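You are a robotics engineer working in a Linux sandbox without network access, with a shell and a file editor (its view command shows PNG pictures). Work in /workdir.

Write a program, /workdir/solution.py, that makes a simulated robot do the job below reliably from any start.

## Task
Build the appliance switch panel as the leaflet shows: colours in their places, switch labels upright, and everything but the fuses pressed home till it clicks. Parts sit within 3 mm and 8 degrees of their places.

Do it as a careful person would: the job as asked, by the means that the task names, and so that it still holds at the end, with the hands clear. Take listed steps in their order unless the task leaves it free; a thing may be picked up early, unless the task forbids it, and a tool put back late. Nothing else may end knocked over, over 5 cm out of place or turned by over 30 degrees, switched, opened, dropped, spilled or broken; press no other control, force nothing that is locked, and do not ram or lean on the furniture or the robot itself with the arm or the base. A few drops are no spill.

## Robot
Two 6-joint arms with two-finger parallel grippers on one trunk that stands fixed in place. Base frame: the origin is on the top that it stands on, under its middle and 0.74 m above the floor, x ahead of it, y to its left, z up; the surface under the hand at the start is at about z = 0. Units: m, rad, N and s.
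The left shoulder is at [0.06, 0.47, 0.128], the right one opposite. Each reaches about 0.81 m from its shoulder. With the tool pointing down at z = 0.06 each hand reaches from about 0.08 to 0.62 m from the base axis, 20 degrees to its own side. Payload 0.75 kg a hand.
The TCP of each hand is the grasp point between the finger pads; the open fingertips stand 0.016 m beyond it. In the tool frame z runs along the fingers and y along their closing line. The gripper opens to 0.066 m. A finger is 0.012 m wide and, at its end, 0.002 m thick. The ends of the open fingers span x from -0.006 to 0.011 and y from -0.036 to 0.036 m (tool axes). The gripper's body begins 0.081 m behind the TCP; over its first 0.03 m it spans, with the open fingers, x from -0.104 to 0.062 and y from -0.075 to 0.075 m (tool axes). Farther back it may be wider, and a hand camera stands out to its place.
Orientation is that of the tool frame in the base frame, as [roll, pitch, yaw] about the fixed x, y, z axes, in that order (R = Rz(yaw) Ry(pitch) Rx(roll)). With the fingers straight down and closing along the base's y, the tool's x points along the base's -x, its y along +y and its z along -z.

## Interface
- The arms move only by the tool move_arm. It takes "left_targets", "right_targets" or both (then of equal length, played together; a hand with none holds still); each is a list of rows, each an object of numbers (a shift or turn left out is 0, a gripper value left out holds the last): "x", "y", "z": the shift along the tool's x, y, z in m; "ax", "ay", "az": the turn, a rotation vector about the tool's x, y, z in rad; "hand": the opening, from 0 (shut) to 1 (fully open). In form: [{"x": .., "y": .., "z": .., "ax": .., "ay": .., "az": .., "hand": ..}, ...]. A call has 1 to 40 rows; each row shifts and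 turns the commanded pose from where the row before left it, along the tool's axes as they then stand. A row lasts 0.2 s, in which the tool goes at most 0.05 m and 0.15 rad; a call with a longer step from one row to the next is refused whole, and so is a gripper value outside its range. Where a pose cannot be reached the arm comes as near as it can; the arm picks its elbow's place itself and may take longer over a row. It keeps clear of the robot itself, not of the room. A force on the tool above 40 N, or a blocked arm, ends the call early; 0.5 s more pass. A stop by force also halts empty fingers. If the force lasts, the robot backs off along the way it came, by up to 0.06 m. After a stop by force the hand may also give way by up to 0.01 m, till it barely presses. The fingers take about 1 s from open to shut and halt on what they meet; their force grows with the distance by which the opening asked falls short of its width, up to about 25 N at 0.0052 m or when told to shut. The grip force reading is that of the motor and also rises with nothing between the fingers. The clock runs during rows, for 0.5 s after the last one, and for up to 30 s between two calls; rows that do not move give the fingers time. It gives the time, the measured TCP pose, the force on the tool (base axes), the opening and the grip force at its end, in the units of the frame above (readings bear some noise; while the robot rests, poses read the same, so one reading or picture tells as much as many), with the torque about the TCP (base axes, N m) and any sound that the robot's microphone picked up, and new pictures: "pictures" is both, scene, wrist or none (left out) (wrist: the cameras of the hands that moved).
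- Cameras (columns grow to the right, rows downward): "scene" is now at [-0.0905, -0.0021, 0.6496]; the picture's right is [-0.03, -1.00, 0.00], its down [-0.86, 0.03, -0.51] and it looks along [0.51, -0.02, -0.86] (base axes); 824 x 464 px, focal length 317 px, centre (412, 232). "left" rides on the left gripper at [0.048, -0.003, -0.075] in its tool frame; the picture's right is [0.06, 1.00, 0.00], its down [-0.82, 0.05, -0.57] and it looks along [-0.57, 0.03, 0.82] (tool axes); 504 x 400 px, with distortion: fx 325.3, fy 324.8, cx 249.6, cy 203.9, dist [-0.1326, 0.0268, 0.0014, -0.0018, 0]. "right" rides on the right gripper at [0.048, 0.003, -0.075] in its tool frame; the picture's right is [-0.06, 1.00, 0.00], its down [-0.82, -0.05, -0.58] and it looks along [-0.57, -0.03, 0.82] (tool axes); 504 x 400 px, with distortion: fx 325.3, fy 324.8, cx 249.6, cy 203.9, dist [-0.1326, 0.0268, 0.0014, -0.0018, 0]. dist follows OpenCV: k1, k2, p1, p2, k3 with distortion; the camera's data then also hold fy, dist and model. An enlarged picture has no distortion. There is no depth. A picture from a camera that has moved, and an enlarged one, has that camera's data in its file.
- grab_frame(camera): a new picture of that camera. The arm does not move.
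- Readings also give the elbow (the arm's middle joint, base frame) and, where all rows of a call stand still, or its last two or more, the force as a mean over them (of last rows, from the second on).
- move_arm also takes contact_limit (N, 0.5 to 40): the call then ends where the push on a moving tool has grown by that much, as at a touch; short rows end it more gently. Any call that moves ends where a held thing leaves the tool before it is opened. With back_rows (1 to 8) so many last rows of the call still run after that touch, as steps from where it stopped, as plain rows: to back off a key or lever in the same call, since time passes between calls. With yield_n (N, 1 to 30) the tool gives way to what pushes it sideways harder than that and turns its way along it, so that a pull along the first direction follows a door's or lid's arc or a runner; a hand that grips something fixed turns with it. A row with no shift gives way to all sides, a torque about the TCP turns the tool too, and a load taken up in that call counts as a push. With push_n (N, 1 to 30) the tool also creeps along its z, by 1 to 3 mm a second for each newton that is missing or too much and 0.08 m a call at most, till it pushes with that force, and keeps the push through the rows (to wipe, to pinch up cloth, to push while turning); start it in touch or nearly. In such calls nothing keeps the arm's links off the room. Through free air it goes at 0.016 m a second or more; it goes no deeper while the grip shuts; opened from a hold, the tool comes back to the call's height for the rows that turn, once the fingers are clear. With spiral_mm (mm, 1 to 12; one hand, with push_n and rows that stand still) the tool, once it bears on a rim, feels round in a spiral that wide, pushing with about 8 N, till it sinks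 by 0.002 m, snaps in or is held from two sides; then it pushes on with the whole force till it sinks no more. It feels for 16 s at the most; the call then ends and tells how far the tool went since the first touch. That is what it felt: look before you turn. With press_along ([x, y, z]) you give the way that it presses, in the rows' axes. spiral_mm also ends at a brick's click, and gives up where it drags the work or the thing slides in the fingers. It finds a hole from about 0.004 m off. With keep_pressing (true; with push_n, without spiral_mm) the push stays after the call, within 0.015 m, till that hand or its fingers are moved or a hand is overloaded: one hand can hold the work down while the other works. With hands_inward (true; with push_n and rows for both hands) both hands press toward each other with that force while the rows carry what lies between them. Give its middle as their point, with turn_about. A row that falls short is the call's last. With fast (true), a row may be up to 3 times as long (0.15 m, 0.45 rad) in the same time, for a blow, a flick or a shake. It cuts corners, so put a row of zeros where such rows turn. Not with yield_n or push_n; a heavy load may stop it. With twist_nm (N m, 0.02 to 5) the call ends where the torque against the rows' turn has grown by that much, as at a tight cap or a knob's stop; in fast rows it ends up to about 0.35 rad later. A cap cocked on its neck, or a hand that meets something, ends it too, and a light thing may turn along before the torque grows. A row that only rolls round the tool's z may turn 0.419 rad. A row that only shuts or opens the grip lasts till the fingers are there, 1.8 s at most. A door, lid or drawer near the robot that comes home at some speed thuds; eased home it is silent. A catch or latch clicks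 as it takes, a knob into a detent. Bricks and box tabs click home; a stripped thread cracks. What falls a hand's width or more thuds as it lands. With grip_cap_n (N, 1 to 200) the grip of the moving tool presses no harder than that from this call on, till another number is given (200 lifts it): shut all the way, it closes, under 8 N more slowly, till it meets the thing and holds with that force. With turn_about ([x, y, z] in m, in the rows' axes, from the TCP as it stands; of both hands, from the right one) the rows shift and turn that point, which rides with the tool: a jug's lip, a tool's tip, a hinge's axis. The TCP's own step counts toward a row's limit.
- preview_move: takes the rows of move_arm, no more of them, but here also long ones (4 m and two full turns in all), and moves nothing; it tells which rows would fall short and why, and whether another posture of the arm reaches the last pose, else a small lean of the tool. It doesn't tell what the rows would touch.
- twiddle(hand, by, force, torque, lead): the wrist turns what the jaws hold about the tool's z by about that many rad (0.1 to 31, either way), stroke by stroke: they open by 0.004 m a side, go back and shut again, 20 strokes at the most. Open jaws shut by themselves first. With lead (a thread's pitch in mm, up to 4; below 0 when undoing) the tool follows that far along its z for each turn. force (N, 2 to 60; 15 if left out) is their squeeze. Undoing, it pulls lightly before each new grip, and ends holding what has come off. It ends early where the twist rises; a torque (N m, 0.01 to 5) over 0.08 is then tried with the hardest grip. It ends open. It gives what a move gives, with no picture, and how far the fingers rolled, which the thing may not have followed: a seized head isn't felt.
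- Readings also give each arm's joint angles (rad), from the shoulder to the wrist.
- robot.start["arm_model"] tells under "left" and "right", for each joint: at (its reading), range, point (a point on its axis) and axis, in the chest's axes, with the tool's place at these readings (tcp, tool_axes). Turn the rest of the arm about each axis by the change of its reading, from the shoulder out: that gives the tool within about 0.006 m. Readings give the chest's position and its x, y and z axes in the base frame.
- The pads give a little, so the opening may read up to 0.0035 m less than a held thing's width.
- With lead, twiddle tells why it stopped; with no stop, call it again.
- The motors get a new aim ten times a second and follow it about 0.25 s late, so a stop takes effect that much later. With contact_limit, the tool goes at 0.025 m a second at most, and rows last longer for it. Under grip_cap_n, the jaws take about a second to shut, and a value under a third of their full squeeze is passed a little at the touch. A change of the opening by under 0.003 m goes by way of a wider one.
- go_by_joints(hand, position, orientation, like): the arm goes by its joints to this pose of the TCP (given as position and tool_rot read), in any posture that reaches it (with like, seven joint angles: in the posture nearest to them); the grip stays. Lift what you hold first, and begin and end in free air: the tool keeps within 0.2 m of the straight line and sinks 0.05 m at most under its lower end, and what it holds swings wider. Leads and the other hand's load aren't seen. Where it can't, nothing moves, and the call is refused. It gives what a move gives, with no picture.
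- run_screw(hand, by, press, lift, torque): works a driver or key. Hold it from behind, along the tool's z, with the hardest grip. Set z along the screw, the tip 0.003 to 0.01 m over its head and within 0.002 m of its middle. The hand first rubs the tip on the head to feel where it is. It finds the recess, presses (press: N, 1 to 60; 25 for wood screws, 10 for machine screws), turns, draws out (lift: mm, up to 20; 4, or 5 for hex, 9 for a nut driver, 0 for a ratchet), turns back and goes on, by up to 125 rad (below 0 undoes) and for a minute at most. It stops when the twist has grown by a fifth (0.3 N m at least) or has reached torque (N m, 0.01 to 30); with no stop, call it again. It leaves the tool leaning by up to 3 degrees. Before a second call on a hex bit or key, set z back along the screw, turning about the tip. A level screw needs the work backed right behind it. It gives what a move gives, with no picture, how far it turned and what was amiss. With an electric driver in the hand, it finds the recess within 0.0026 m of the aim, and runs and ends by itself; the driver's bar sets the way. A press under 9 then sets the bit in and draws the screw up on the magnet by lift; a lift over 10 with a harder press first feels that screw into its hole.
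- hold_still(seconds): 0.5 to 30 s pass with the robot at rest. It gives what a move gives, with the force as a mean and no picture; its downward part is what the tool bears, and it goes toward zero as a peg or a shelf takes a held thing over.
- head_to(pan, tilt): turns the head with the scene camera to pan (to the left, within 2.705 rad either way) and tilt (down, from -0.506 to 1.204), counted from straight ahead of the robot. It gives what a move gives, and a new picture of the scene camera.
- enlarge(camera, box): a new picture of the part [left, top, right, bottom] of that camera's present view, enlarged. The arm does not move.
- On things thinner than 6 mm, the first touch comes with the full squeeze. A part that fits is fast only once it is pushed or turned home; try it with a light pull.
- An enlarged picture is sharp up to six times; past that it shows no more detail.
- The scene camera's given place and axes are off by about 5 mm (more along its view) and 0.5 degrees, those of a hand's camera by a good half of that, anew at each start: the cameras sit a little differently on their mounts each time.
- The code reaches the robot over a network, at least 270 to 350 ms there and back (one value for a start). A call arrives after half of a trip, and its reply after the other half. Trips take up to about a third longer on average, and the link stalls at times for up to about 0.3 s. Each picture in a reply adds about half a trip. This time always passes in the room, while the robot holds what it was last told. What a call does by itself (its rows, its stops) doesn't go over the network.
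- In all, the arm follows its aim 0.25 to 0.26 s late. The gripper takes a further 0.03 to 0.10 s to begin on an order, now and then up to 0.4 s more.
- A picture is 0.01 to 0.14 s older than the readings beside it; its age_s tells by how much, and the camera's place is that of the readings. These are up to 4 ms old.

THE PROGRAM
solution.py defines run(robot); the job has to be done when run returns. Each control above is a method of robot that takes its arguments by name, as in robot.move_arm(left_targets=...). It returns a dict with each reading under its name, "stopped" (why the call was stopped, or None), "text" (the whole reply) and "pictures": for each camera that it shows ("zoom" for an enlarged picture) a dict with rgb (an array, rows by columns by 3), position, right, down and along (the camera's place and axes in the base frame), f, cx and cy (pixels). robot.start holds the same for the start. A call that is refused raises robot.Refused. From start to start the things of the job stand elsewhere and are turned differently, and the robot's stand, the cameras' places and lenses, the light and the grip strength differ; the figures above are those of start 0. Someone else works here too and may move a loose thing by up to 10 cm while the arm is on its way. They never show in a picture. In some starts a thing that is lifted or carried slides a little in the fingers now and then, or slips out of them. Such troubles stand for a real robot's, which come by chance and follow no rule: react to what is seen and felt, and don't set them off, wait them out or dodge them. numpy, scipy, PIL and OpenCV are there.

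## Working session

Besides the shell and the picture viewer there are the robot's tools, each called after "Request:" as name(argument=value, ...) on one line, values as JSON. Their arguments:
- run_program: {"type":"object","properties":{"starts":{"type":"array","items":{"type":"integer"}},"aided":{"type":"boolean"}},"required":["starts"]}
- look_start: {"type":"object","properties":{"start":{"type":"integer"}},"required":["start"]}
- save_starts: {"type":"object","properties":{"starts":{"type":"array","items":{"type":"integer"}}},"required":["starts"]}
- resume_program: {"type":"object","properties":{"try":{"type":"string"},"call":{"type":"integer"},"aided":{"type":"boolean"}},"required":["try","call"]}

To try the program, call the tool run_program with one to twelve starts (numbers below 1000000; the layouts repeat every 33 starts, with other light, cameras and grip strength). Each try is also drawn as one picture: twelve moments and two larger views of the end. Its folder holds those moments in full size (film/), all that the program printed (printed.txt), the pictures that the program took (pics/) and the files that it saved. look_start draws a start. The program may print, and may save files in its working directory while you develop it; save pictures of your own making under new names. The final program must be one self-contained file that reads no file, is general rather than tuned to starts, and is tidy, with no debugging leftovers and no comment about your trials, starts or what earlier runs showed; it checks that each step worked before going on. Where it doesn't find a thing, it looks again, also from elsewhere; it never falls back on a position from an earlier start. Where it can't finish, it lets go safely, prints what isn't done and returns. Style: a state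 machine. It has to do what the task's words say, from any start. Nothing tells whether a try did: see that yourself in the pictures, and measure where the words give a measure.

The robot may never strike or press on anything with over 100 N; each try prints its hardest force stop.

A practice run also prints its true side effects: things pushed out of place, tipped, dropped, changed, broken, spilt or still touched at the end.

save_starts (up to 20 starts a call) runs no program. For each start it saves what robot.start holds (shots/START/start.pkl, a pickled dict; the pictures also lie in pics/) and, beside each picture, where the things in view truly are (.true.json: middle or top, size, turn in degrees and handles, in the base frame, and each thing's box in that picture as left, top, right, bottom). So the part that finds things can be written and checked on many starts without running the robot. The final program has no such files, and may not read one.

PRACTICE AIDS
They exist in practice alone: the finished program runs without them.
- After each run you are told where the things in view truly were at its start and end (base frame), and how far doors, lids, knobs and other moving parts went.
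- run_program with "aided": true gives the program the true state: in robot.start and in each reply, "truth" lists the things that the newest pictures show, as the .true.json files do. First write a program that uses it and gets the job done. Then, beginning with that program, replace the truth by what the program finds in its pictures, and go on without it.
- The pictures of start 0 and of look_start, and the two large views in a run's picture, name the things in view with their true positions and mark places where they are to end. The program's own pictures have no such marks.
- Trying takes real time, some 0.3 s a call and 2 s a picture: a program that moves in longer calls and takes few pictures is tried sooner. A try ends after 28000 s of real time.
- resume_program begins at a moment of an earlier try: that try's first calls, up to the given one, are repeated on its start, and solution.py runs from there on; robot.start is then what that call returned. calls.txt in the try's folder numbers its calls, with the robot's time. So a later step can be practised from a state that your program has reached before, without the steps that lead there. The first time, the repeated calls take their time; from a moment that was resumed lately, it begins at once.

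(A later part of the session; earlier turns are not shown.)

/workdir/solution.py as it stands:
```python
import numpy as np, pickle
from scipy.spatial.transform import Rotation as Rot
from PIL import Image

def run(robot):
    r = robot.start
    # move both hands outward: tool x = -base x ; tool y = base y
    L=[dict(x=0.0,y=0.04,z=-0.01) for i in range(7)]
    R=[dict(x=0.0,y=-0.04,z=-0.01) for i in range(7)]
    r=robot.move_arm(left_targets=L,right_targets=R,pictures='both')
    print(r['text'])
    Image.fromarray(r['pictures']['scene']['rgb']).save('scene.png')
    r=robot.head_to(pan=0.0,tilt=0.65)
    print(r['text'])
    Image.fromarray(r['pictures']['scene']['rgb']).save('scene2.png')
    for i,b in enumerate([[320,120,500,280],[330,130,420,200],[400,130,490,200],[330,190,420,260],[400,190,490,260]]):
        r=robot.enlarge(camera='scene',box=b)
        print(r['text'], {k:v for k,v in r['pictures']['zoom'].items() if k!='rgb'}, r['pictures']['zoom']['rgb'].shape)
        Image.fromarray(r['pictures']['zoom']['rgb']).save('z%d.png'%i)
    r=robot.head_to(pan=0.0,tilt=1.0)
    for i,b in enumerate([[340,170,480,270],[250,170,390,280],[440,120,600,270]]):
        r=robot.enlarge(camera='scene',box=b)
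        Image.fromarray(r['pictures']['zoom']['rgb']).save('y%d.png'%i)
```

View /workdir/dev/m0.png

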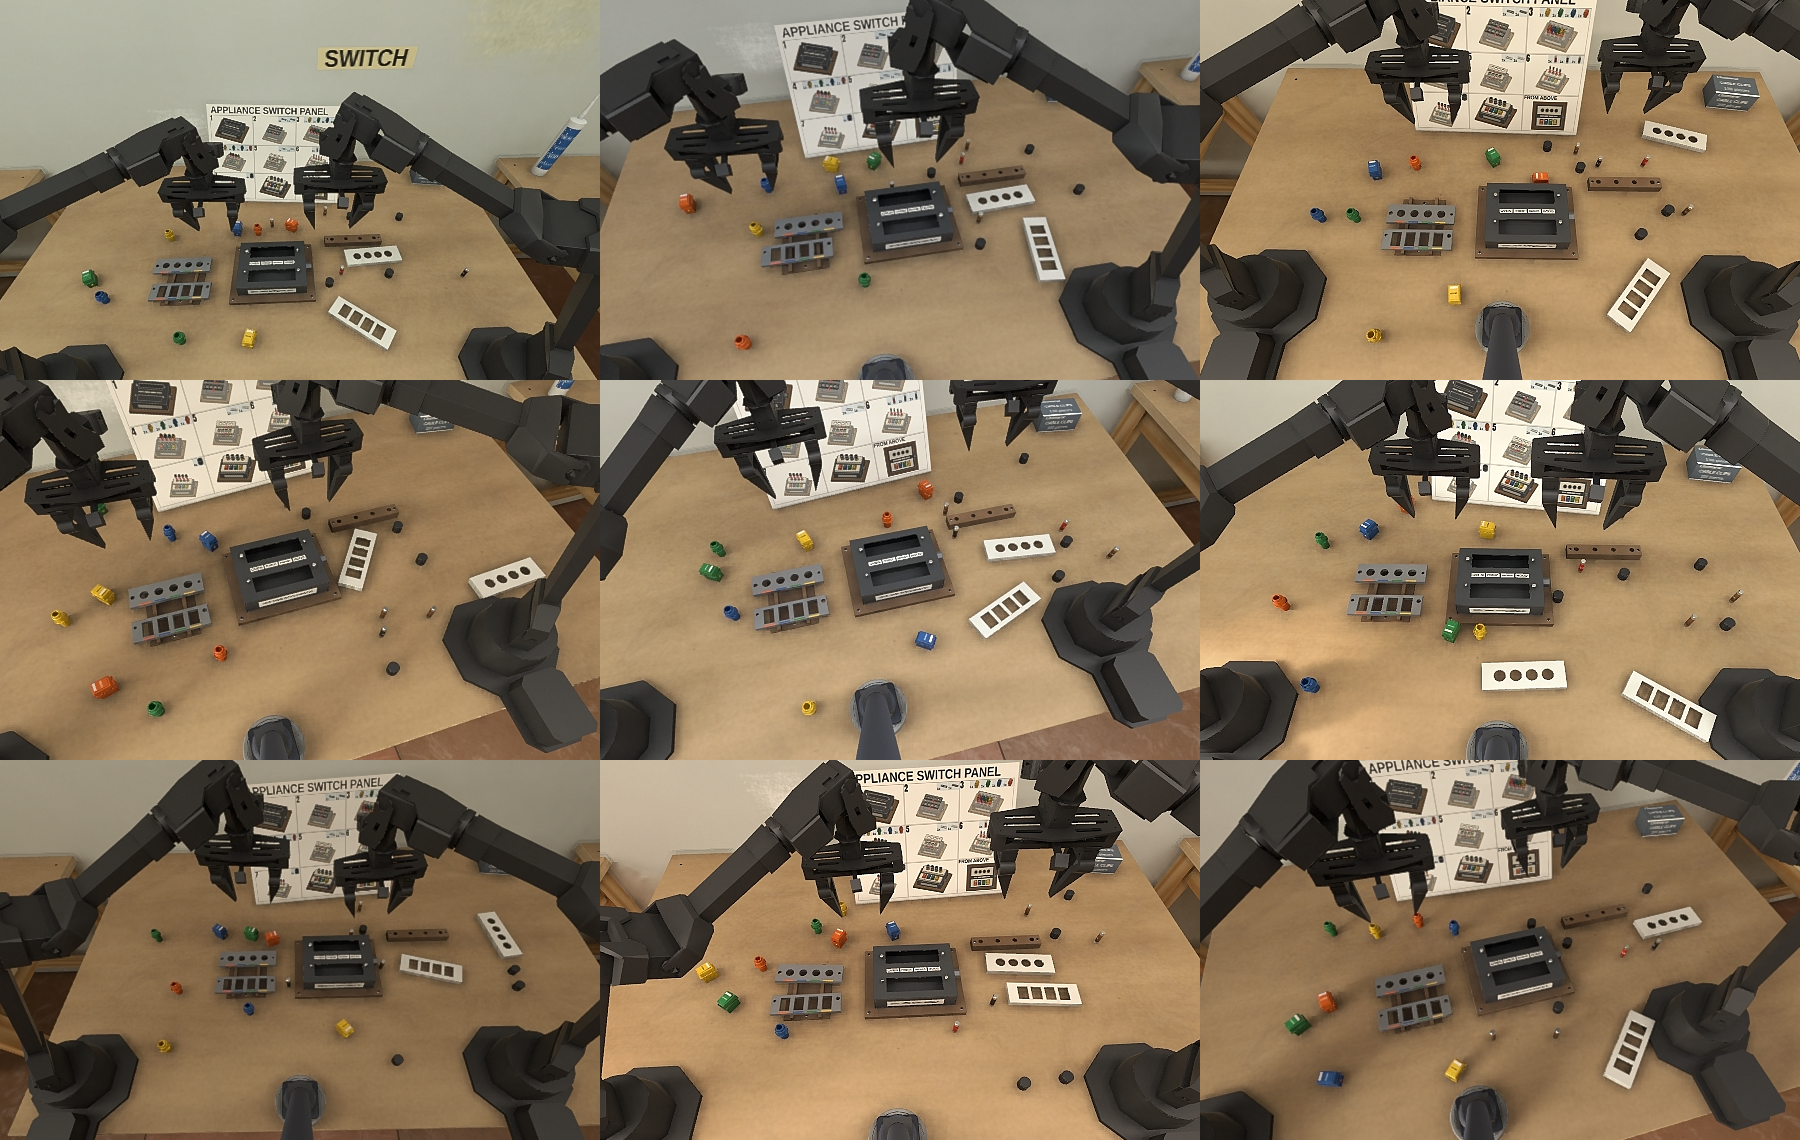

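```bash
cd /workdir; python3 - <<'E'
import json,glob,pickle
import numpy as np
import collections
P=collections.defaultdict(list)
for s in range(0,20):
    names={}
    for c in ['scene','left','right']:
        d=json.load(open(f'/workdir/shots/{s}/pics/000_{c}.true.json'))
        for t in d['things']:
            names[(t['name'],tuple(t['centre']))]=t
    st=pickle.load(open(f'shots/{s}/start.pkl','rb'))
    fy=[t for t in names.values() if t['name']=='fuse yoke'][0]; sy=[t for t in names.values() if t['name']=='switch yoke'][0]
    print(s,fy['centre'],fy['yaw'],sy['centre'],sy['yaw'],'tilts',[ (t['name'],t['tilt']) for t in names.values() if t['tilt']], 'f',st['pictures']['scene']['f'],st['pictures']['left']['f'],st['pictures']['right']['f'],st['pictures']['left']['dist'][:2], st['pictures']['scene']['position'].round(2), st['arm_model']['left']['point'][1], st['chest position'])
    for t in names.values(): P[t['name'].split()[-1]].append(t['centre'][:2])
import cv2
im=np.full((700,1100,3),255,np.uint8)
col={'fuse':(0,0,255),'yoke':(100,100,100),'cover':(0,180,180),'switch':(0,150,0),'barrel':(255,0,0),'cap':(0,0,0)}
tp=lambda x,y:(int(550-y*800),int(650-x*800))
for k,v in P.items():
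    v=np.array(v); print(k,v.min(0),v.max(0), 'best-arm reach max',np.minimum(np.hypot(v[:,0]-.06,v[:,1]-.47),np.hypot(v[:,0]-.06,v[:,1]+.47)).max(), 'min',np.minimum(np.hypot(v[:,0]-.06,v[:,1]-.47),np.hypot(v[:,0]-.06,v[:,1]+.47)).min())
    for x,y in v: cv2.circle(im,tp(x,y),4,col[k],-1)
for sy in(.47,-.47):
    cv2.circle(im,tp(.06,sy),int(.59*800),(0,0,0),1); cv2.circle(im,tp(.06,sy),80,(0,0,0),1)
cv2.imwrite('dev/pos.png',im)
E
```

```text
0 [0.365, 0.235, 0.018] -90.0 [0.285, 0.235, 0.018] -90.0 tilts [] f 317.2 325.3 325.3 [-0.1326  0.0268] [-0.09 -0.    0.65] [0.06, 0.47, 0.0] [0.0001, -0.0, 0.1279]
1 [0.365, 0.135, 0.018] -90.0 [0.285, 0.135, 0.018] -90.0 tilts [] f 287.9 325.3 325.3 [-0.1326  0.0268] [-0.09 -0.01  0.65] [0.06, 0.47, 0.0] [-0.0, 0.0, 0.1279]
2 [0.364, 0.296, 0.018] -90.0 [0.285, 0.285, 0.018] -90.0 tilts [] f 280.2 325.3 325.3 [-0.1326  0.0268] [-0.08 -0.    0.66] [0.06, 0.47, 0.0] [0.0001, -0.0001, 0.128]
3 [0.362, 0.122, 0.018] -91.0 [0.295, 0.148, 0.018] -90.0 tilts [] f 337.5 325.3 325.3 [-0.1326  0.0268] [-0.09 -0.01  0.65] [0.06, 0.47, 0.0] [-0.0001, -0.0001, 0.128]
4 [0.247, 0.184, 0.018] -91.0 [0.185, 0.185, 0.018] -90.0 tilts [] f 318.4 325.3 325.3 [-0.1326  0.0268] [-0.1   0.    0.64] [0.06, 0.47, 0.0] [-0.0, -0.0, 0.128]
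5 [0.365, 0.135, 0.018] -90.0 [0.285, 0.135, 0.018] -90.0 tilts [] f 357.1 325.3 325.3 [-0.1326  0.0268] [-0.1  -0.02  0.65] [0.06, 0.47, 0.0] [0.0, 0.0, 0.1279]
6 [0.315, 0.135, 0.018] -90.0 [0.235, 0.135, 0.018] -90.0 tilts [] f 331.3 325.3 325.3 [-0.1326  0.0268] [-0.1  -0.01  0.64] [0.06, 0.47, 0.0] [-0.0001, -0.0002, 0.1282]
7 [0.365, 0.235, 0.018] -90.0 [0.285, 0.235, 0.018] -90.0 tilts [] f 356.8 325.3 325.3 [-0.1326  0.0268] [-0.09  0.    0.65] [0.06, 0.47, 0.0] [0.0001, -0.0002, 0.1279]
8 [0.365, 0.135, 0.018] -90.0 [0.285, 0.135, 0.018] -90.0 tilts [] f 288.0 325.3 325.3 [-0.1326  0.0268] [-0.09 -0.    0.65] [0.06, 0.47, 0.0] [-0.0, -0.0001, 0.128]
9 [0.366, 0.185, 0.018] -94.0 [0.285, 0.185, 0.018] -90.0 tilts [] f 340.4 325.3 325.3 [-0.1326  0.0268] [-0.09 -0.    0.65] [0.06, 0.47, 0.0] [-0.0, -0.0001, 0.1281]
10 [0.315, 0.085, 0.018] -90.0 [0.235, 0.085, 0.018] -90.0 tilts [] f 323.2 325.3 325.3 [-0.1326  0.0268] [-0.09 -0.02  0.65] [0.06, 0.47, 0.0] [-0.0001, -0.0001, 0.1279]
11 [0.265, 0.135, 0.018] -90.0 [0.185, 0.135, 0.018] -90.0 tilts [] f 373.8 325.3 325.3 [-0.1326  0.0268] [-0.1  -0.02  0.65] [0.06, 0.47, 0.0] [-0.0, -0.0, 0.128]
12 [0.365, 0.235, 0.018] -90.0 [0.285, 0.235, 0.018] -90.0 tilts [] f 309.5 325.3 325.3 [-0.1326  0.0268] [-0.09 -0.01  0.65] [0.06, 0.47, 0.0] [0.0001, 0.0, 0.1279]
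13 [0.265, 0.235, 0.018] -90.0 [0.185, 0.235, 0.018] -90.0 tilts [] f 371.0 325.3 325.3 [-0.1326  0.0268] [-0.09 -0.    0.65] [0.06, 0.47, 0.0] [0.0, 0.0002, 0.1279]
14 [0.365, 0.235, 0.018] -90.0 [0.285, 0.235, 0.018] -90.0 tilts [] f 355.4 325.3 325.3 [-0.1326  0.0268] [-0.09 -0.01  0.65] [0.06, 0.47, 0.0] [-0.0, 0.0001, 0.1278]
15 [0.315, 0.185, 0.018] -90.0 [0.235, 0.185, 0.018] -90.0 tilts [] f 321.5 325.3 325.3 [-0.1326  0.0268] [-0.09  0.01  0.65] [0.06, 0.47, 0.0] [0.0, 0.0002, 0.1281]
16 [0.365, 0.135, 0.018] -90.0 [0.285, 0.135, 0.018] -90.0 tilts [] f 344.0 325.3 325.3 [-0.1326  0.0268] [-0.09 -0.01  0.65] [0.06, 0.47, 0.0] [0.0001, 0.0, 0.1281]
17 [0.365, 0.235, 0.018] -90.0 [0.285, 0.235, 0.018] -90.0 tilts [] f 308.0 325.3 325.3 [-0.1326  0.0268] [-0.08 -0.01  0.66] [0.06, 0.47, 0.0] [0.0, -0.0, 0.128]
18 [0.365, 0.235, 0.018] -90.0 [0.285, 0.235, 0.018] -90.0 tilts [] f 321.0 325.3 325.3 [-0.1326  0.0268] [-0.09 -0.    0.65] [0.06, 0.47, 0.0] [0.0, 0.0001, 0.1279]
19 [0.365, 0.135, 0.018] -90.0 [0.285, 0.135, 0.018] -90.0 tilts [] f 298.8 325.3 325.3 [-0.1326  0.0268] [-0.09 -0.02  0.66] [0.06, 0.47, 0.0] [-0.0, 0.0001, 0.1278]
fuse [ 0.115 -0.585] [0.598 0.117] best-arm reach max 0.6331484817955422 min 0.14358621103713265
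yoke [0.185 0.085] [0.366 0.296] best-arm reach max 0.4617899955607527 min 0.26617663308412326
cover [ 0.038 -0.57 ] [ 0.634 -0.047] best-arm reach max 0.6291581677130164 min 0.14916433890176295
switch [ 0.088 -0.272] [0.654 0.531] best-arm reach max 0.6409024886829509 min 0.17415510328439993
barrel [ 0.071 -0.11 ] [0.658 0.48 ] best-arm reach max 0.6677012805139736 min 0.13946325680981347
cap [ 0.07 -0.6 ] [ 0.599 -0.1  ] best-arm reach max 0.5797180349100759 min 0.12987686476043375
```

View /workdir/dev/pos.png

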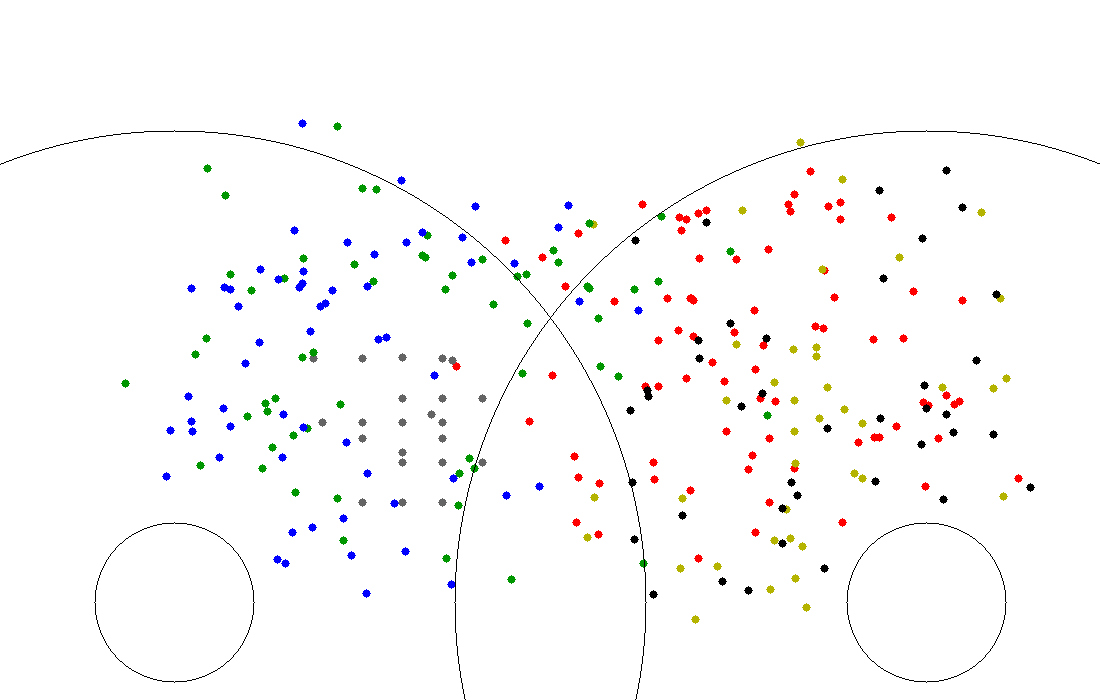

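```bash
cd /workdir; cat > dev/lib0.py <<'E'
import numpy as np, pickle, time
from scipy.spatial.transform import Rotation as Rot
def Rx(a): return Rot.from_rotvec([a,0,0]).as_matrix()
def Ry(a): return Rot.from_rotvec([0,a,0]).as_matrix()
def Rz(a): return Rot.from_rotvec([0,0,a]).as_matrix()
DOWN=np.diag([-1.,1,-1])
def toolR(yaw,tilt=0):
    "camera looks toward heading yaw; tilt>0 swings the fingertips toward that heading"
    return Rz(np.radians(yaw))@Ry(-np.radians(tilt))@DOWN
class Bot:
    def __init__(s,robot):
        s.robot=robot; s.r=robot.start; s.log=[]; s.n=0
        s.cmd={a:s.pose(a) for a in('left','right')}
        s.note('start',{},s.r)
    def pose(s,a):
        return np.array(s.r[a+'_position']),Rot.from_euler('xyz',s.r[a+'_tool_rot']).as_matrix()
    def note(s,name,kw,r):
        d={k:v for k,v in r.items() if k not in('pictures',)}
        d['pics']={c:{k:v for k,v in p.items() if k!='rgb'} for c,p in (r.get('pictures') or {}).items()}
        d['call']=name; d['kw']=kw; d['n']=s.n; d['cmd']=dict(s.cmd)
        s.log.append(d)
    def call(s,name,**kw):
        r=getattr(s.robot,name)(**kw); s.n+=1
        if 'left_position' in r: s.r=r
        s.note(name,kw,r); return r
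    def save(s): pickle.dump(s.log,open('log.pkl','wb'))
    def rows(s,a,p,R,step=0.04,turn=0.13,hand=None,nmin=1):
        p0,R0=s.cmd[a]; p=np.array(p,float)
        w=Rot.from_matrix(R0.T@R).as_rotvec()
        n=max(nmin,int(np.ceil(max(np.linalg.norm(p-p0)/step,np.linalg.norm(w)/turn))))
        out=[];Rc=R0
        for i in range(n):
            d=Rc.T@(p-p0)/n
            row=dict(x=d[0],y=d[1],z=d[2],ax=w[0]/n,ay=w[1]/n,az=w[2]/n)
            if hand is not None: row['hand']=hand
            out.append({k:float(v) for k,v in row.items()}); Rc=Rc@Rot.from_rotvec(w/n).as_matrix()
        s.cmd[a]=(p,R)
        return out
    def go(s,a,p,R=None,pic=None,still=0,step=0.04,hand=None,quiet=False,**kw):
        if R is None: R=s.cmd[a][1]
        rows=s.rows(a,p,R,step=step,hand=hand)+[{}]*still
        while len(rows)>40:
            s.call('move_arm',**{a+'_targets':rows[:40]}); rows=rows[40:]
        if pic: kw['pictures']=pic
        r=s.call('move_arm',**{a+'_targets':rows},**kw)
        pm,Rm=s.pose(a)
        if not quiet: print(s.n,a,'cmd',np.round(p,4),'err mm',np.round((pm-p)*1000,1),'rot deg',np.round(np.degrees(Rot.from_matrix(Rm@R.T).as_rotvec()),2),'F',r[a+'_contact_force'],r['stopped'] or '')
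        return r
    def zoom(s,cam,box): return s.call('enlarge',camera=cam,box=[float(b) for b in box])
    def zoom_at(s,cam,P,k):
        pic=s.call('grab_frame',camera=cam)['pictures'][cam] if False else None
E
cat > dev/t1.py <<'E'
def run(robot):
    b=Bot(robot)
    t=time.time()
    b.go('left',[0.3,0.35,0.2],toolR(0))
    # leaflet with right camera
    b.go('right',[0.50,-0.08,0.16],toolR(0,35),pic='wrist')
    b.zoom('right',[0,0,504,400])
    b.zoom('right',[126,100,378,300])
    b.go('right',[0.35,-0.1,0.2],toolR(0,0))
    # housing
    for p,y,ti in [([0.33,0,0.14],0,-20),([0.33,0,0.14],0,0),([0.33,0,0.14],45,0),([0.33,0,0.14],90,0),([0.33,0,0.14],90,15),([0.33,0.02,0.12],90,25),([0.33,-0.04,0.14],135,0),([0.33,-0.04,0.14],180,0)]:
        b.go('right',p,toolR(y,ti),pic='wrist',still=2)
        b.zoom('right',[0,0,504,400])
    b.go('right',[0.33,-0.1,0.2],toolR(90,0))
    b.go('right',[0.3,-0.3,0.2],toolR(0,0))
    # right side parts
    for p,y,ti in [([0.312,-0.306,0.08],0,-20),([0.279,-0.433,0.07],0,0),([0.279,-0.433,0.07],0,25),([0.211,-0.407,0.07],0,0),([0.211,-0.407,0.05],0,25),([0.549,-0.241,0.08],0,0)]:
        b.go('right',p,toolR(y,ti),pic='wrist',still=2)
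        b.zoom('right',[168,133,336,267])
    b.go('right',[0.3,-0.3,0.2],toolR(0,0))
    for p,y,ti in [([0.365,0.235,0.08],0,-20),([0.285,0.235,0.08],0,-20),([0.302,0.408,0.07],0,-20),([0.302,0.408,0.07],0,30),([0.369,0.443,0.08],-67,-20),([0.369,0.443,0.07],-67,30),([0.369,0.443,0.07],23,30)]:
        b.go('left',p,toolR(y,ti),pic='wrist',still=2)
        b.zoom('left',[168,133,336,267])
    print('real',time.time()-t)
    b.save()
E
cat dev/lib0.py dev/t1.py > solution.py
```

```text
(no output)
```

Request:
run_program(starts=[0], aided=true)

```text
start 0: the program ran to its end; ended at 79 s after 50 calls; force stops 0; side effects: none; picture: runs/004_start0/film.png
truly, at the start (base frame, m): brown fuse middle [0.559, -0.363, 0.019], turned 42.0 degrees; black fuse middle [0.279, -0.433, 0.019], turned -34.0 degrees; brown fuse middle [0.329, -0.119, 0.019], turned 108.0 degrees; red fuse middle [0.541, -0.427, 0.019], turned 38.0 degrees; fuse yoke middle [0.365, 0.235, 0.018], turned -90.0 degrees; fuse cover middle [0.312, -0.306, 0.007], turned 102.0 degrees; switch yoke middle [0.285, 0.235, 0.018], turned -90.0 degrees; switch cover middle [0.549, -0.241, 0.007], turned 76.0 degrees; orange oven switch middle [0.239, 0.101, 0.02], turned 0.0 degrees; orange fuse barrel middle [0.302, 0.408, 0.021], turned -27.0 degrees; fuse cap middle [0.21, -0.103, 0.01], turned 5.0 degrees; blue fridge switch middle [0.576, 0.217, 0.02], turned 7.0 degrees; blue fuse barrel middle [0.658, 0.31, 0.021], turned -176.0 degrees; fuse cap middle [0.211, -0.407, 0.01], turned -100.0 degrees; green washer switch middle [0.369, 0.443, 0.02], turned -157.0 degrees; green fuse barrel middle [0.082, 0.123, 0.021], turned -157.0 degrees
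truly, at the end (base frame, m): brown fuse middle [0.559, -0.363, 0.019], turned 42.0 degrees; black fuse middle [0.279, -0.433, 0.019], turned -34.0 degrees; brown fuse middle [0.329, -0.119, 0.019], turned 108.0 degrees; red fuse middle [0.541, -0.427, 0.019], turned 38.0 degrees; fuse yoke middle [0.365, 0.235, 0.018], turned -90.0 degrees; fuse cover middle [0.312, -0.306, 0.007], turned 102.0 degrees; switch yoke middle [0.285, 0.235, 0.018], turned -90.0 degrees; switch cover middle [0.549, -0.241, 0.007], turned 76.0 degrees; orange oven switch middle [0.239, 0.101, 0.02], turned 0.0 degrees; orange fuse barrel middle [0.302, 0.408, 0.021], turned -27.0 degrees; fuse cap middle [0.21, -0.103, 0.01], turned 5.0 degrees; blue fridge switch middle [0.576, 0.217, 0.02], turned 7.0 degrees; blue fuse barrel middle [0.658, 0.31, 0.021], turned -176.0 degrees; fuse cap middle [0.211, -0.407, 0.01], turned -100.0 degrees; green washer switch middle [0.369, 0.443, 0.02], turned -157.0 degrees; green fuse barrel middle [0.082, 0.123, 0.021], turned -157.0 degrees
2.92  0.07] F [-0.6, 0.1, 0.7] 
8 right cmd [0.33 0.   0.14] err mm [  3.9 -11.5  -8.7] rot deg [-1.41 -1.26  0.3 ] F [4.9, 6.4, 2.2] 
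10 right cmd [0.33 0.   0.14] err mm [  3.3 -11.7  -7.6] rot deg [-1.73 -1.72 -0.28] F [1.3, 2.9, -1.0] 
12 right cmd [0.33 0.   0.14] err mm [  2.7 -10.8  -6.7] rot deg [-1.43 -1.58 -0.16] F [1.1, 2.4, -0.6] 
14 right cmd [0.33 0.   0.14] err mm [  1.1 -10.2  -7.1] rot deg [-1.59 -1.65 -0.03] F [4.4, 7.4, 0.9] 
16 right cmd [0.33 0.02 0.12] err mm [  1.8 -11.4  -7.7] rot deg [-1.61 -1.56  0.21] F [4.3, 6.5, 0.0] 
18 right cmd [ 0.33 -0.04  0.14] err mm [  2.5 -12.2   9.3] rot deg [ 0.34 -2.21 -0.3 ] F [-4.0, -5.1, -2.0] 
20 right cmd [ 0.33 -0.04  0.14] err mm [  1.8 -11.3   9.3] rot deg [ 0.32 -2.18 -0.22] F [-2.2, -3.6, -0.3] 
22 right cmd [ 0.33 -0.1   0.2 ] err mm [-0.2 -8.  -4.4] rot deg [-1.19 -1.53  0.69] F [1.5, 3.5, -0.5] 
23 right cmd [ 0.3 -0.3  0.2] err mm [  1.  -10.    1.9] rot deg [-0.01 -1.72  0.89] F [3.0, 2.2, 1.5] 
24 right cmd [ 0.312 -0.306  0.08 ] err mm [ 3.1 -8.8 11.1] rot deg [ 0.58 -2.58  0.13] F [-1.0, -0.2, 1.3] 
26 right cmd [ 0.279 -0.433  0.07 ] err mm [ 5.  -8.6  2.6] rot deg [ 0.78 -1.37  0.1 ] F [3.8, 0.5, 0.1] 
28 right cmd [ 0.279 -0.433  0.07 ] err mm [  5.1 -10.    4.3] rot deg [ 1.15 -2.11 -0.04] F [3.7, -0.4, 0.7] 
30 right cmd [ 0.211 -0.407  0.07 ] err mm [  4.4 -11.8   1.7] rot deg [ 0.72 -2.81 -0.02] F [-2.6, -1.7, -1.3] 
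32 right cmd [ 0.211 -0.407  0.05 ] err mm [  6.3 -10.1   2.2] rot deg [ 0.59 -2.1  -0.03] F [2.7, 1.3, 0.1] 
34 right cmd [ 0.549 -0.241  0.08 ] err mm [ 1.1 -9.1 16.3] rot deg [ 0.61 -2.12  0.1 ] F [-6.1, -2.9, -1.4] 
36 right cmd [ 0.3 -0.3  0.2] err mm [  4.8 -11.    2.2] rot deg [ 0.49 -2.    0.16] F [3.5, 1.7, 0.8] 
37 left cmd [0.365 0.235 0.08 ] err mm [-1.   1.6  3.5] rot deg [-0.36 -0.29 -0.08] F [-3.9, 3.6, 0.0] 
39 left cmd [0.285 0.235 0.08 ] err mm [ 1.6  0.3 -3.8] rot deg [ 0.35  0.68 -0.04] F [5.1, -2.2, 0.1] 
41 left cmd [0.302 0.408 0.07 ] err mm [-0.6 -2.5 -2.7] rot deg [-0.57  0.91  0.12] F [3.6, -0.9, -0.9] 
43 left cmd [0.302 0.408 0.07 ] err mm [ 0.3 -0.6 -1.1] rot deg [-0.33  0.43  0.3 ] F [4.2, -0.2, -0.1] 
45 left cmd [0.369 0.443 0.08 ] err mm [-2.3 -0.9  0.3] rot deg [-0.92 -0.18  0.4 ] F [-4.3, 1.5, 0.2] 
47 left cmd [0.369 0.443 0.07 ] err mm [ 2.6 -1.1 -0.2] rot deg [-0.79 -0.25 -0.17] F [3.0, 0.8, 0.1] 
49 left cmd [0.369 0.443 0.07 ] err mm [-2.9 -0.6  0. ] rot deg [-0.95 -0.12 -0.01] F [-3.7, 1.0, -0.8] 
real 113.73963117599487
```

```bash
cd /workdir; head -8 runs/004_start0/printed.txt; ls runs/004_start0/pics | grep png | tr '\n' ' '; cat > dev/mont.py <<'E'
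import sys,glob
from PIL import Image, ImageDraw
def mont(files,out,cols=3,scale=1.0):
    ims=[Image.open(f).convert('RGB') for f in files]
    w=int(max(i.size[0] for i in ims)*scale);h=int(max(i.size[1] for i in ims)*scale)
    W=Image.new('RGB',(w*cols,h*((len(ims)+cols-1)//cols)))
    for k,(im,f) in enumerate(zip(ims,files)):
        if scale!=1: im=im.resize((int(im.size[0]*scale),int(im.size[1]*scale)),Image.LANCZOS)
        ImageDraw.Draw(im).text((3,3),f.split('/')[-1],fill=(255,255,0))
        W.paste(im,((k%cols)*w,(k//cols)*h))
    W.save(out)
if __name__=='__main__':
    run=sys.argv[1]; cols=int(sys.argv[2]); sc=float(sys.argv[3])
    d=glob.glob(f'/workdir/runs/{run}*')[0]
    fs=[]
    for a in sys.argv[4:]:
        fs+=sorted(glob.glob(f'{d}/pics/{int(a):03d}_*.png')) if a.isdigit() else sorted(glob.glob(f'{d}/{a}'))
    mont(fs,'/workdir/dev/m.png',cols,sc)
E
python3 dev/mont.py 004 3 1 2 3 5 7 9 11 13 15 19
```

```text
1 left cmd [0.3  0.35 0.2 ] err mm [ 1.6 -1.  -2.6] rot deg [0.03 0.69 0.03] F [4.4, -1.7, 1.3] 
2 right cmd [ 0.5  -0.08  0.16] err mm [-5.4 -0.2  0.5] rot deg [-0.03  0.68  0.07] F [-3.7, -5.5, -1.2] 
5 right cmd [ 0.35 -0.1   0.2 ] err mm [  5.    1.9 -13. ] rot deg [-1.01  0.29 -0.09] F [2.3, 5.1, -0.1] 
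6 right cmd [0.33 0.   0.14] err mm [  5.7 -10.5  10.9] rot deg [ 0.75 -2.92  0.07] F [-0.6, 0.1, 0.7] 
8 right cmd [0.33 0.   0.14] err mm [  3.9 -11.5  -8.7] rot deg [-1.41 -1.26  0.3 ] F [4.9, 6.4, 2.2] 
10 right cmd [0.33 0.   0.14] err mm [  3.3 -11.7  -7.6] rot deg [-1.73 -1.72 -0.28] F [1.3, 2.9, -1.0] 
12 right cmd [0.33 0.   0.14] err mm [  2.7 -10.8  -6.7] rot deg [-1.43 -1.58 -0.16] F [1.1, 2.4, -0.6] 
14 right cmd [0.33 0.   0.14] err mm [  1.1 -10.2  -7.1] rot deg [-1.59 -1.65 -0.03] F [4.4, 7.4, 0.9] 
000_left.png 000_right.png 000_scene.png 002_right.png 003_zoom.png 004_zoom.png 007_right.png 008_zoom.png 009_right.png 010_zoom.png 011_right.png 013_zoom.png 014_right.png 015_zoom.png 016_right.png 018_zoom.png 019_right.png 020_zoom.png 021_right.png 023_zoom.png 024_right.png 025_zoom.png 029_right.png 031_zoom.png 032_right.png 033_zoom.png 034_right.png 036_zoom.png 037_right.png 038_zoom.png 039_right.png 041_zoom.png 042_right.png 043_zoom.png 046_left.png 047_zoom.png 048_left.png 049_zoom.png 051_left.png 052_zoom.png 053_left.png 055_zoom.png 056_left.png 057_zoom.png 058_left.png 060_zoom.png 061_left.png 062_zoom.png 
```

View /workdir/dev/m.png

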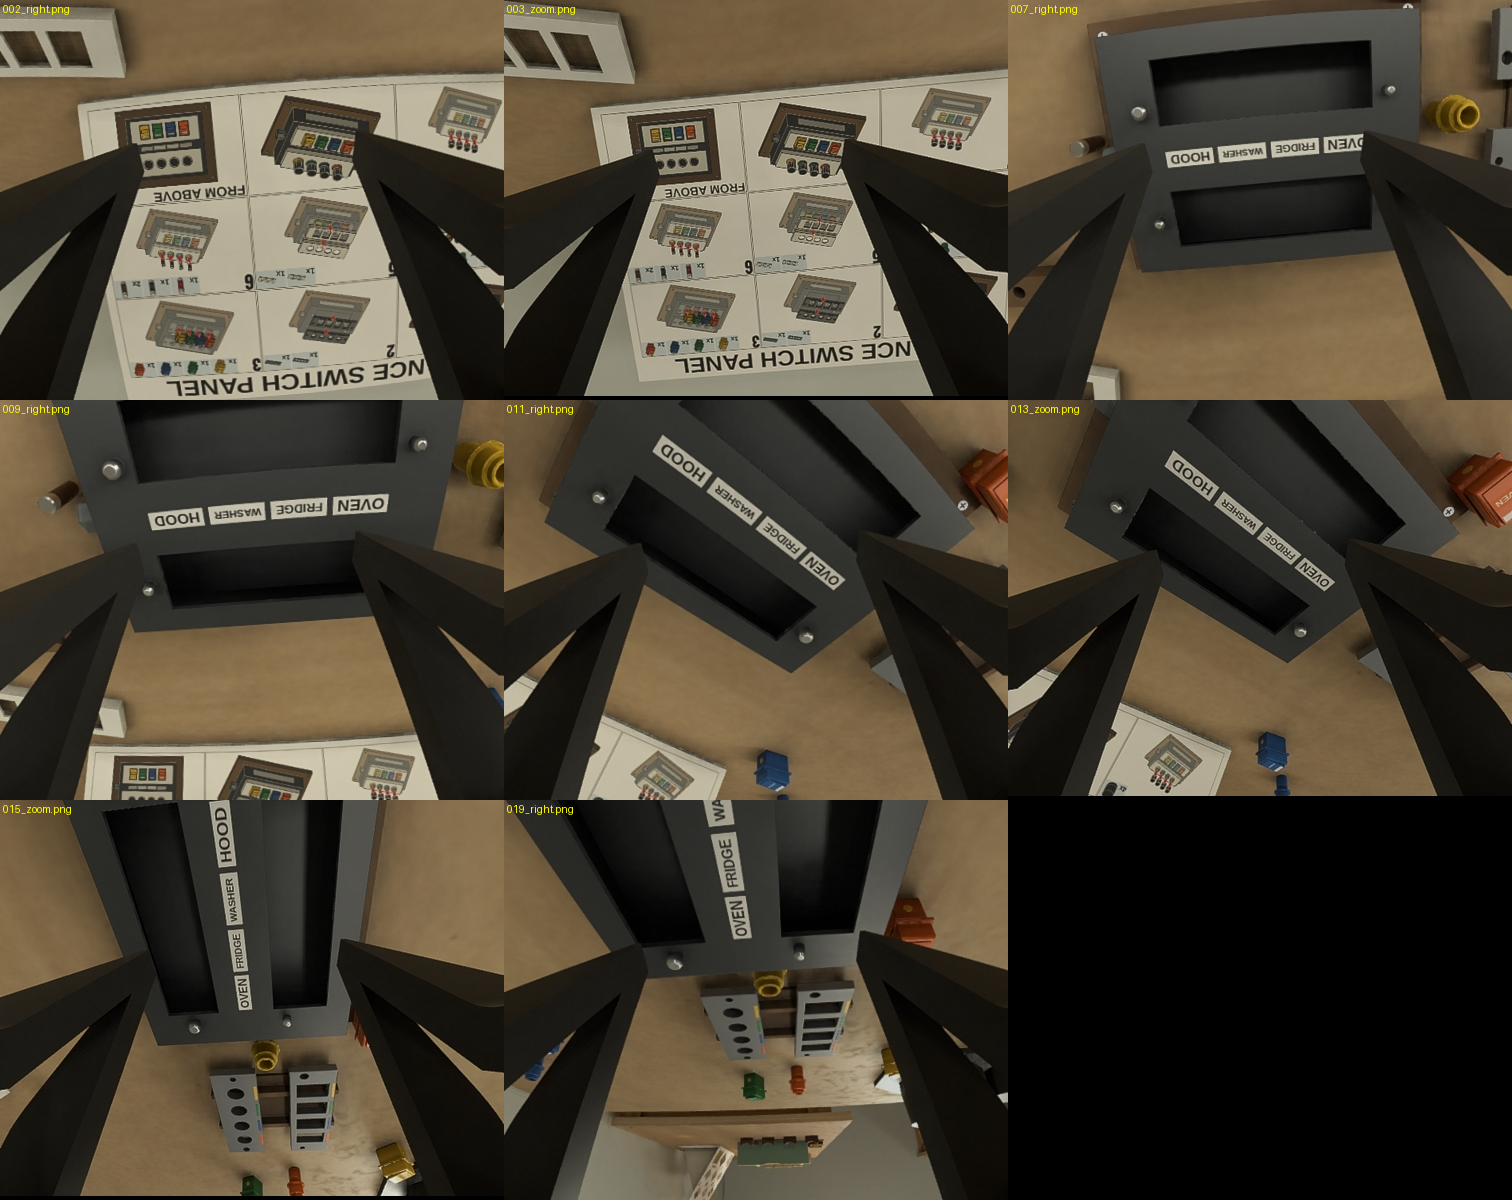

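```bash
cd /workdir; python3 dev/mont.py 004 4 0.85 29 32 33 34 36 37 38 39 41 42 46 48 51 52 53 55 56 57 60 62
```

```text
(no output)
```

View /workdir/dev/m.png

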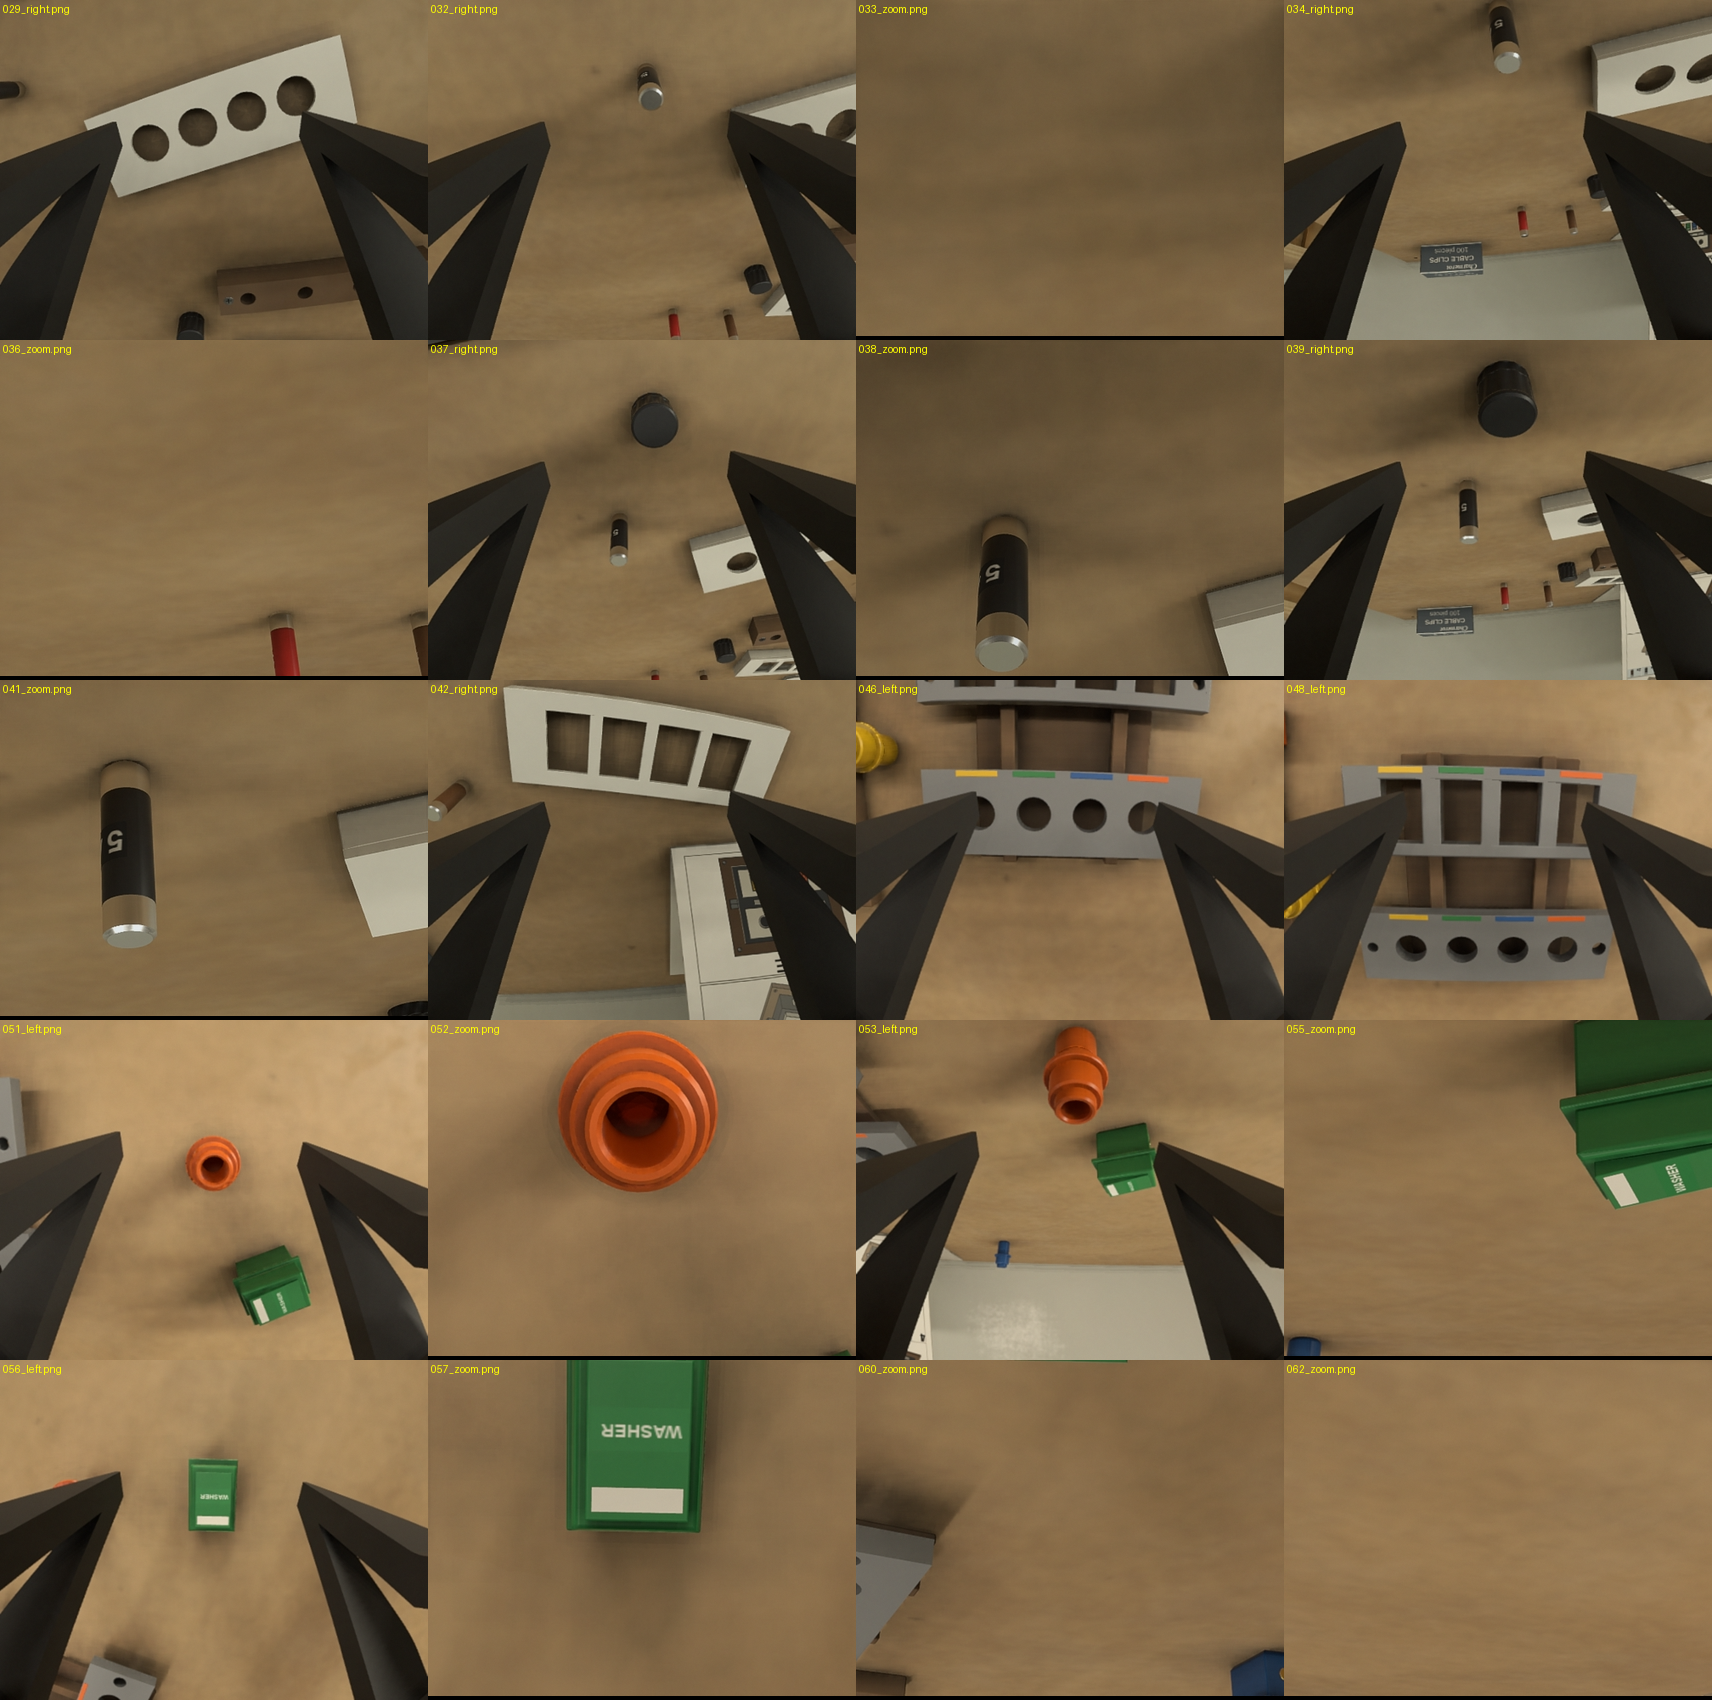

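```bash
cd /workdir; cat >> dev/lib0.py <<'E'
CAMP={'left':np.array([0.048,-0.003,-0.075]),'right':np.array([0.048,0.003,-0.075])}
def look(b,a,P,yaw,tilt,dist,k=3,ang=20,pics=True):
    "target at angle ang (deg) from the tool's z, dist from the camera"
    R=toolR(yaw,tilt); d=np.array([-np.sin(np.radians(ang)),0,np.cos(np.radians(ang))])
    p=np.array(P)-R@(CAMP[a]+dist*d)
    cur=b.cmd[a][0]
    zz=max(p[2],0.12)
    if np.linalg.norm(cur[:2]-p[:2])>0.03 or True:
        b.go(a,[cur[0],cur[1],max(cur[2],zz)],quiet=True)
        b.go(a,[p[0],p[1],zz],R,quiet=True)
    r=b.go(a,p,R,pic='wrist',still=2)
    c=r['pictures'][a]; v=np.array(P)-c['position']; z=v@c['along']
    u=c['cx']+c['f']*(v@c['right'])/z; w=c['cy']+c['f']*(v@c['down'])/z
    for kk in np.atleast_1d(k):
        hw,hh=252/kk,200/kk
        u2=min(max(u,hw),504-hw); w2=min(max(w,hh),400-hh)
        b.zoom(a,[u2-hw,w2-hh,u2+hw,w2+hh])
E
cat > dev/t2.py <<'E'
def run(robot):
    b=Bot(robot)
    b.go('left',[0.3,0.35,0.2],toolR(0))
    b.go('right',[0.48,-0.16,0.16],toolR(0,25),pic='wrist')
    for box in ([200,80,326,180],[210,190,336,290],[210,270,336,370],[330,60,456,160]):
        b.zoom('right',box)
    b.go('right',[0.35,-0.2,0.2],toolR(0,0))
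    look(b,'right',[0.279,-0.433,0.019],0,50,0.13,2.5,ang=24)
    look(b,'right',[0.210,-0.103,0.01],70,45,0.14,3,ang=20)
    look(b,'right',[0.312,-0.306,0.013],12,-15,0.15,[],ang=15)
    look(b,'right',[0.312,-0.306,0.013],102,-15,0.17,[],ang=25)
    look(b,'right',[0.549,-0.241,0.013],-14,-5,0.15,[],ang=15)
    look(b,'right',[0.365,-0.065,0.05],90,40,0.13,3,ang=24)
    look(b,'right',[0.285,-0.065,0.05],90,40,0.13,3,ang=24)
    look(b,'right',[0.239,0.101,0.02],90,45,0.16,2.2,ang=22)
    b.go('right',[0.3,-0.3,0.2],toolR(0,0))
    look(b,'left',[0.302,0.408,0.02],-15,48,0.13,2.2,ang=24)
    look(b,'left',[0.369,0.443,0.02],23,48,0.13,2.0,ang=24)
    look(b,'left',[0.369,0.443,0.02],-67,-22,0.13,2.0,ang=22)
    look(b,'left',[0.239,0.101,0.02],-90,48,0.14,2.0,ang=24)
    look(b,'left',[0.082,0.123,0.02],-90,50,0.13,2.2,ang=24)
    look(b,'left',[0.082,0.123,0.02],-90,-22,0.13,3,ang=22)
    look(b,'left',[0.365,0.235,0.022],0,-15,0.15,[],ang=15)
    look(b,'left',[0.285,0.235,0.022],0,-15,0.15,[],ang=15)
    look(b,'left',[0.365,0.235,0.022],-90,-20,0.17,[],ang=25)
    look(b,'left',[0.285,0.235,0.022],-90,-20,0.17,[],ang=25)
    b.save()
E
cat dev/lib0.py dev/t2.py > solution.py
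```

```text
(no output)
```

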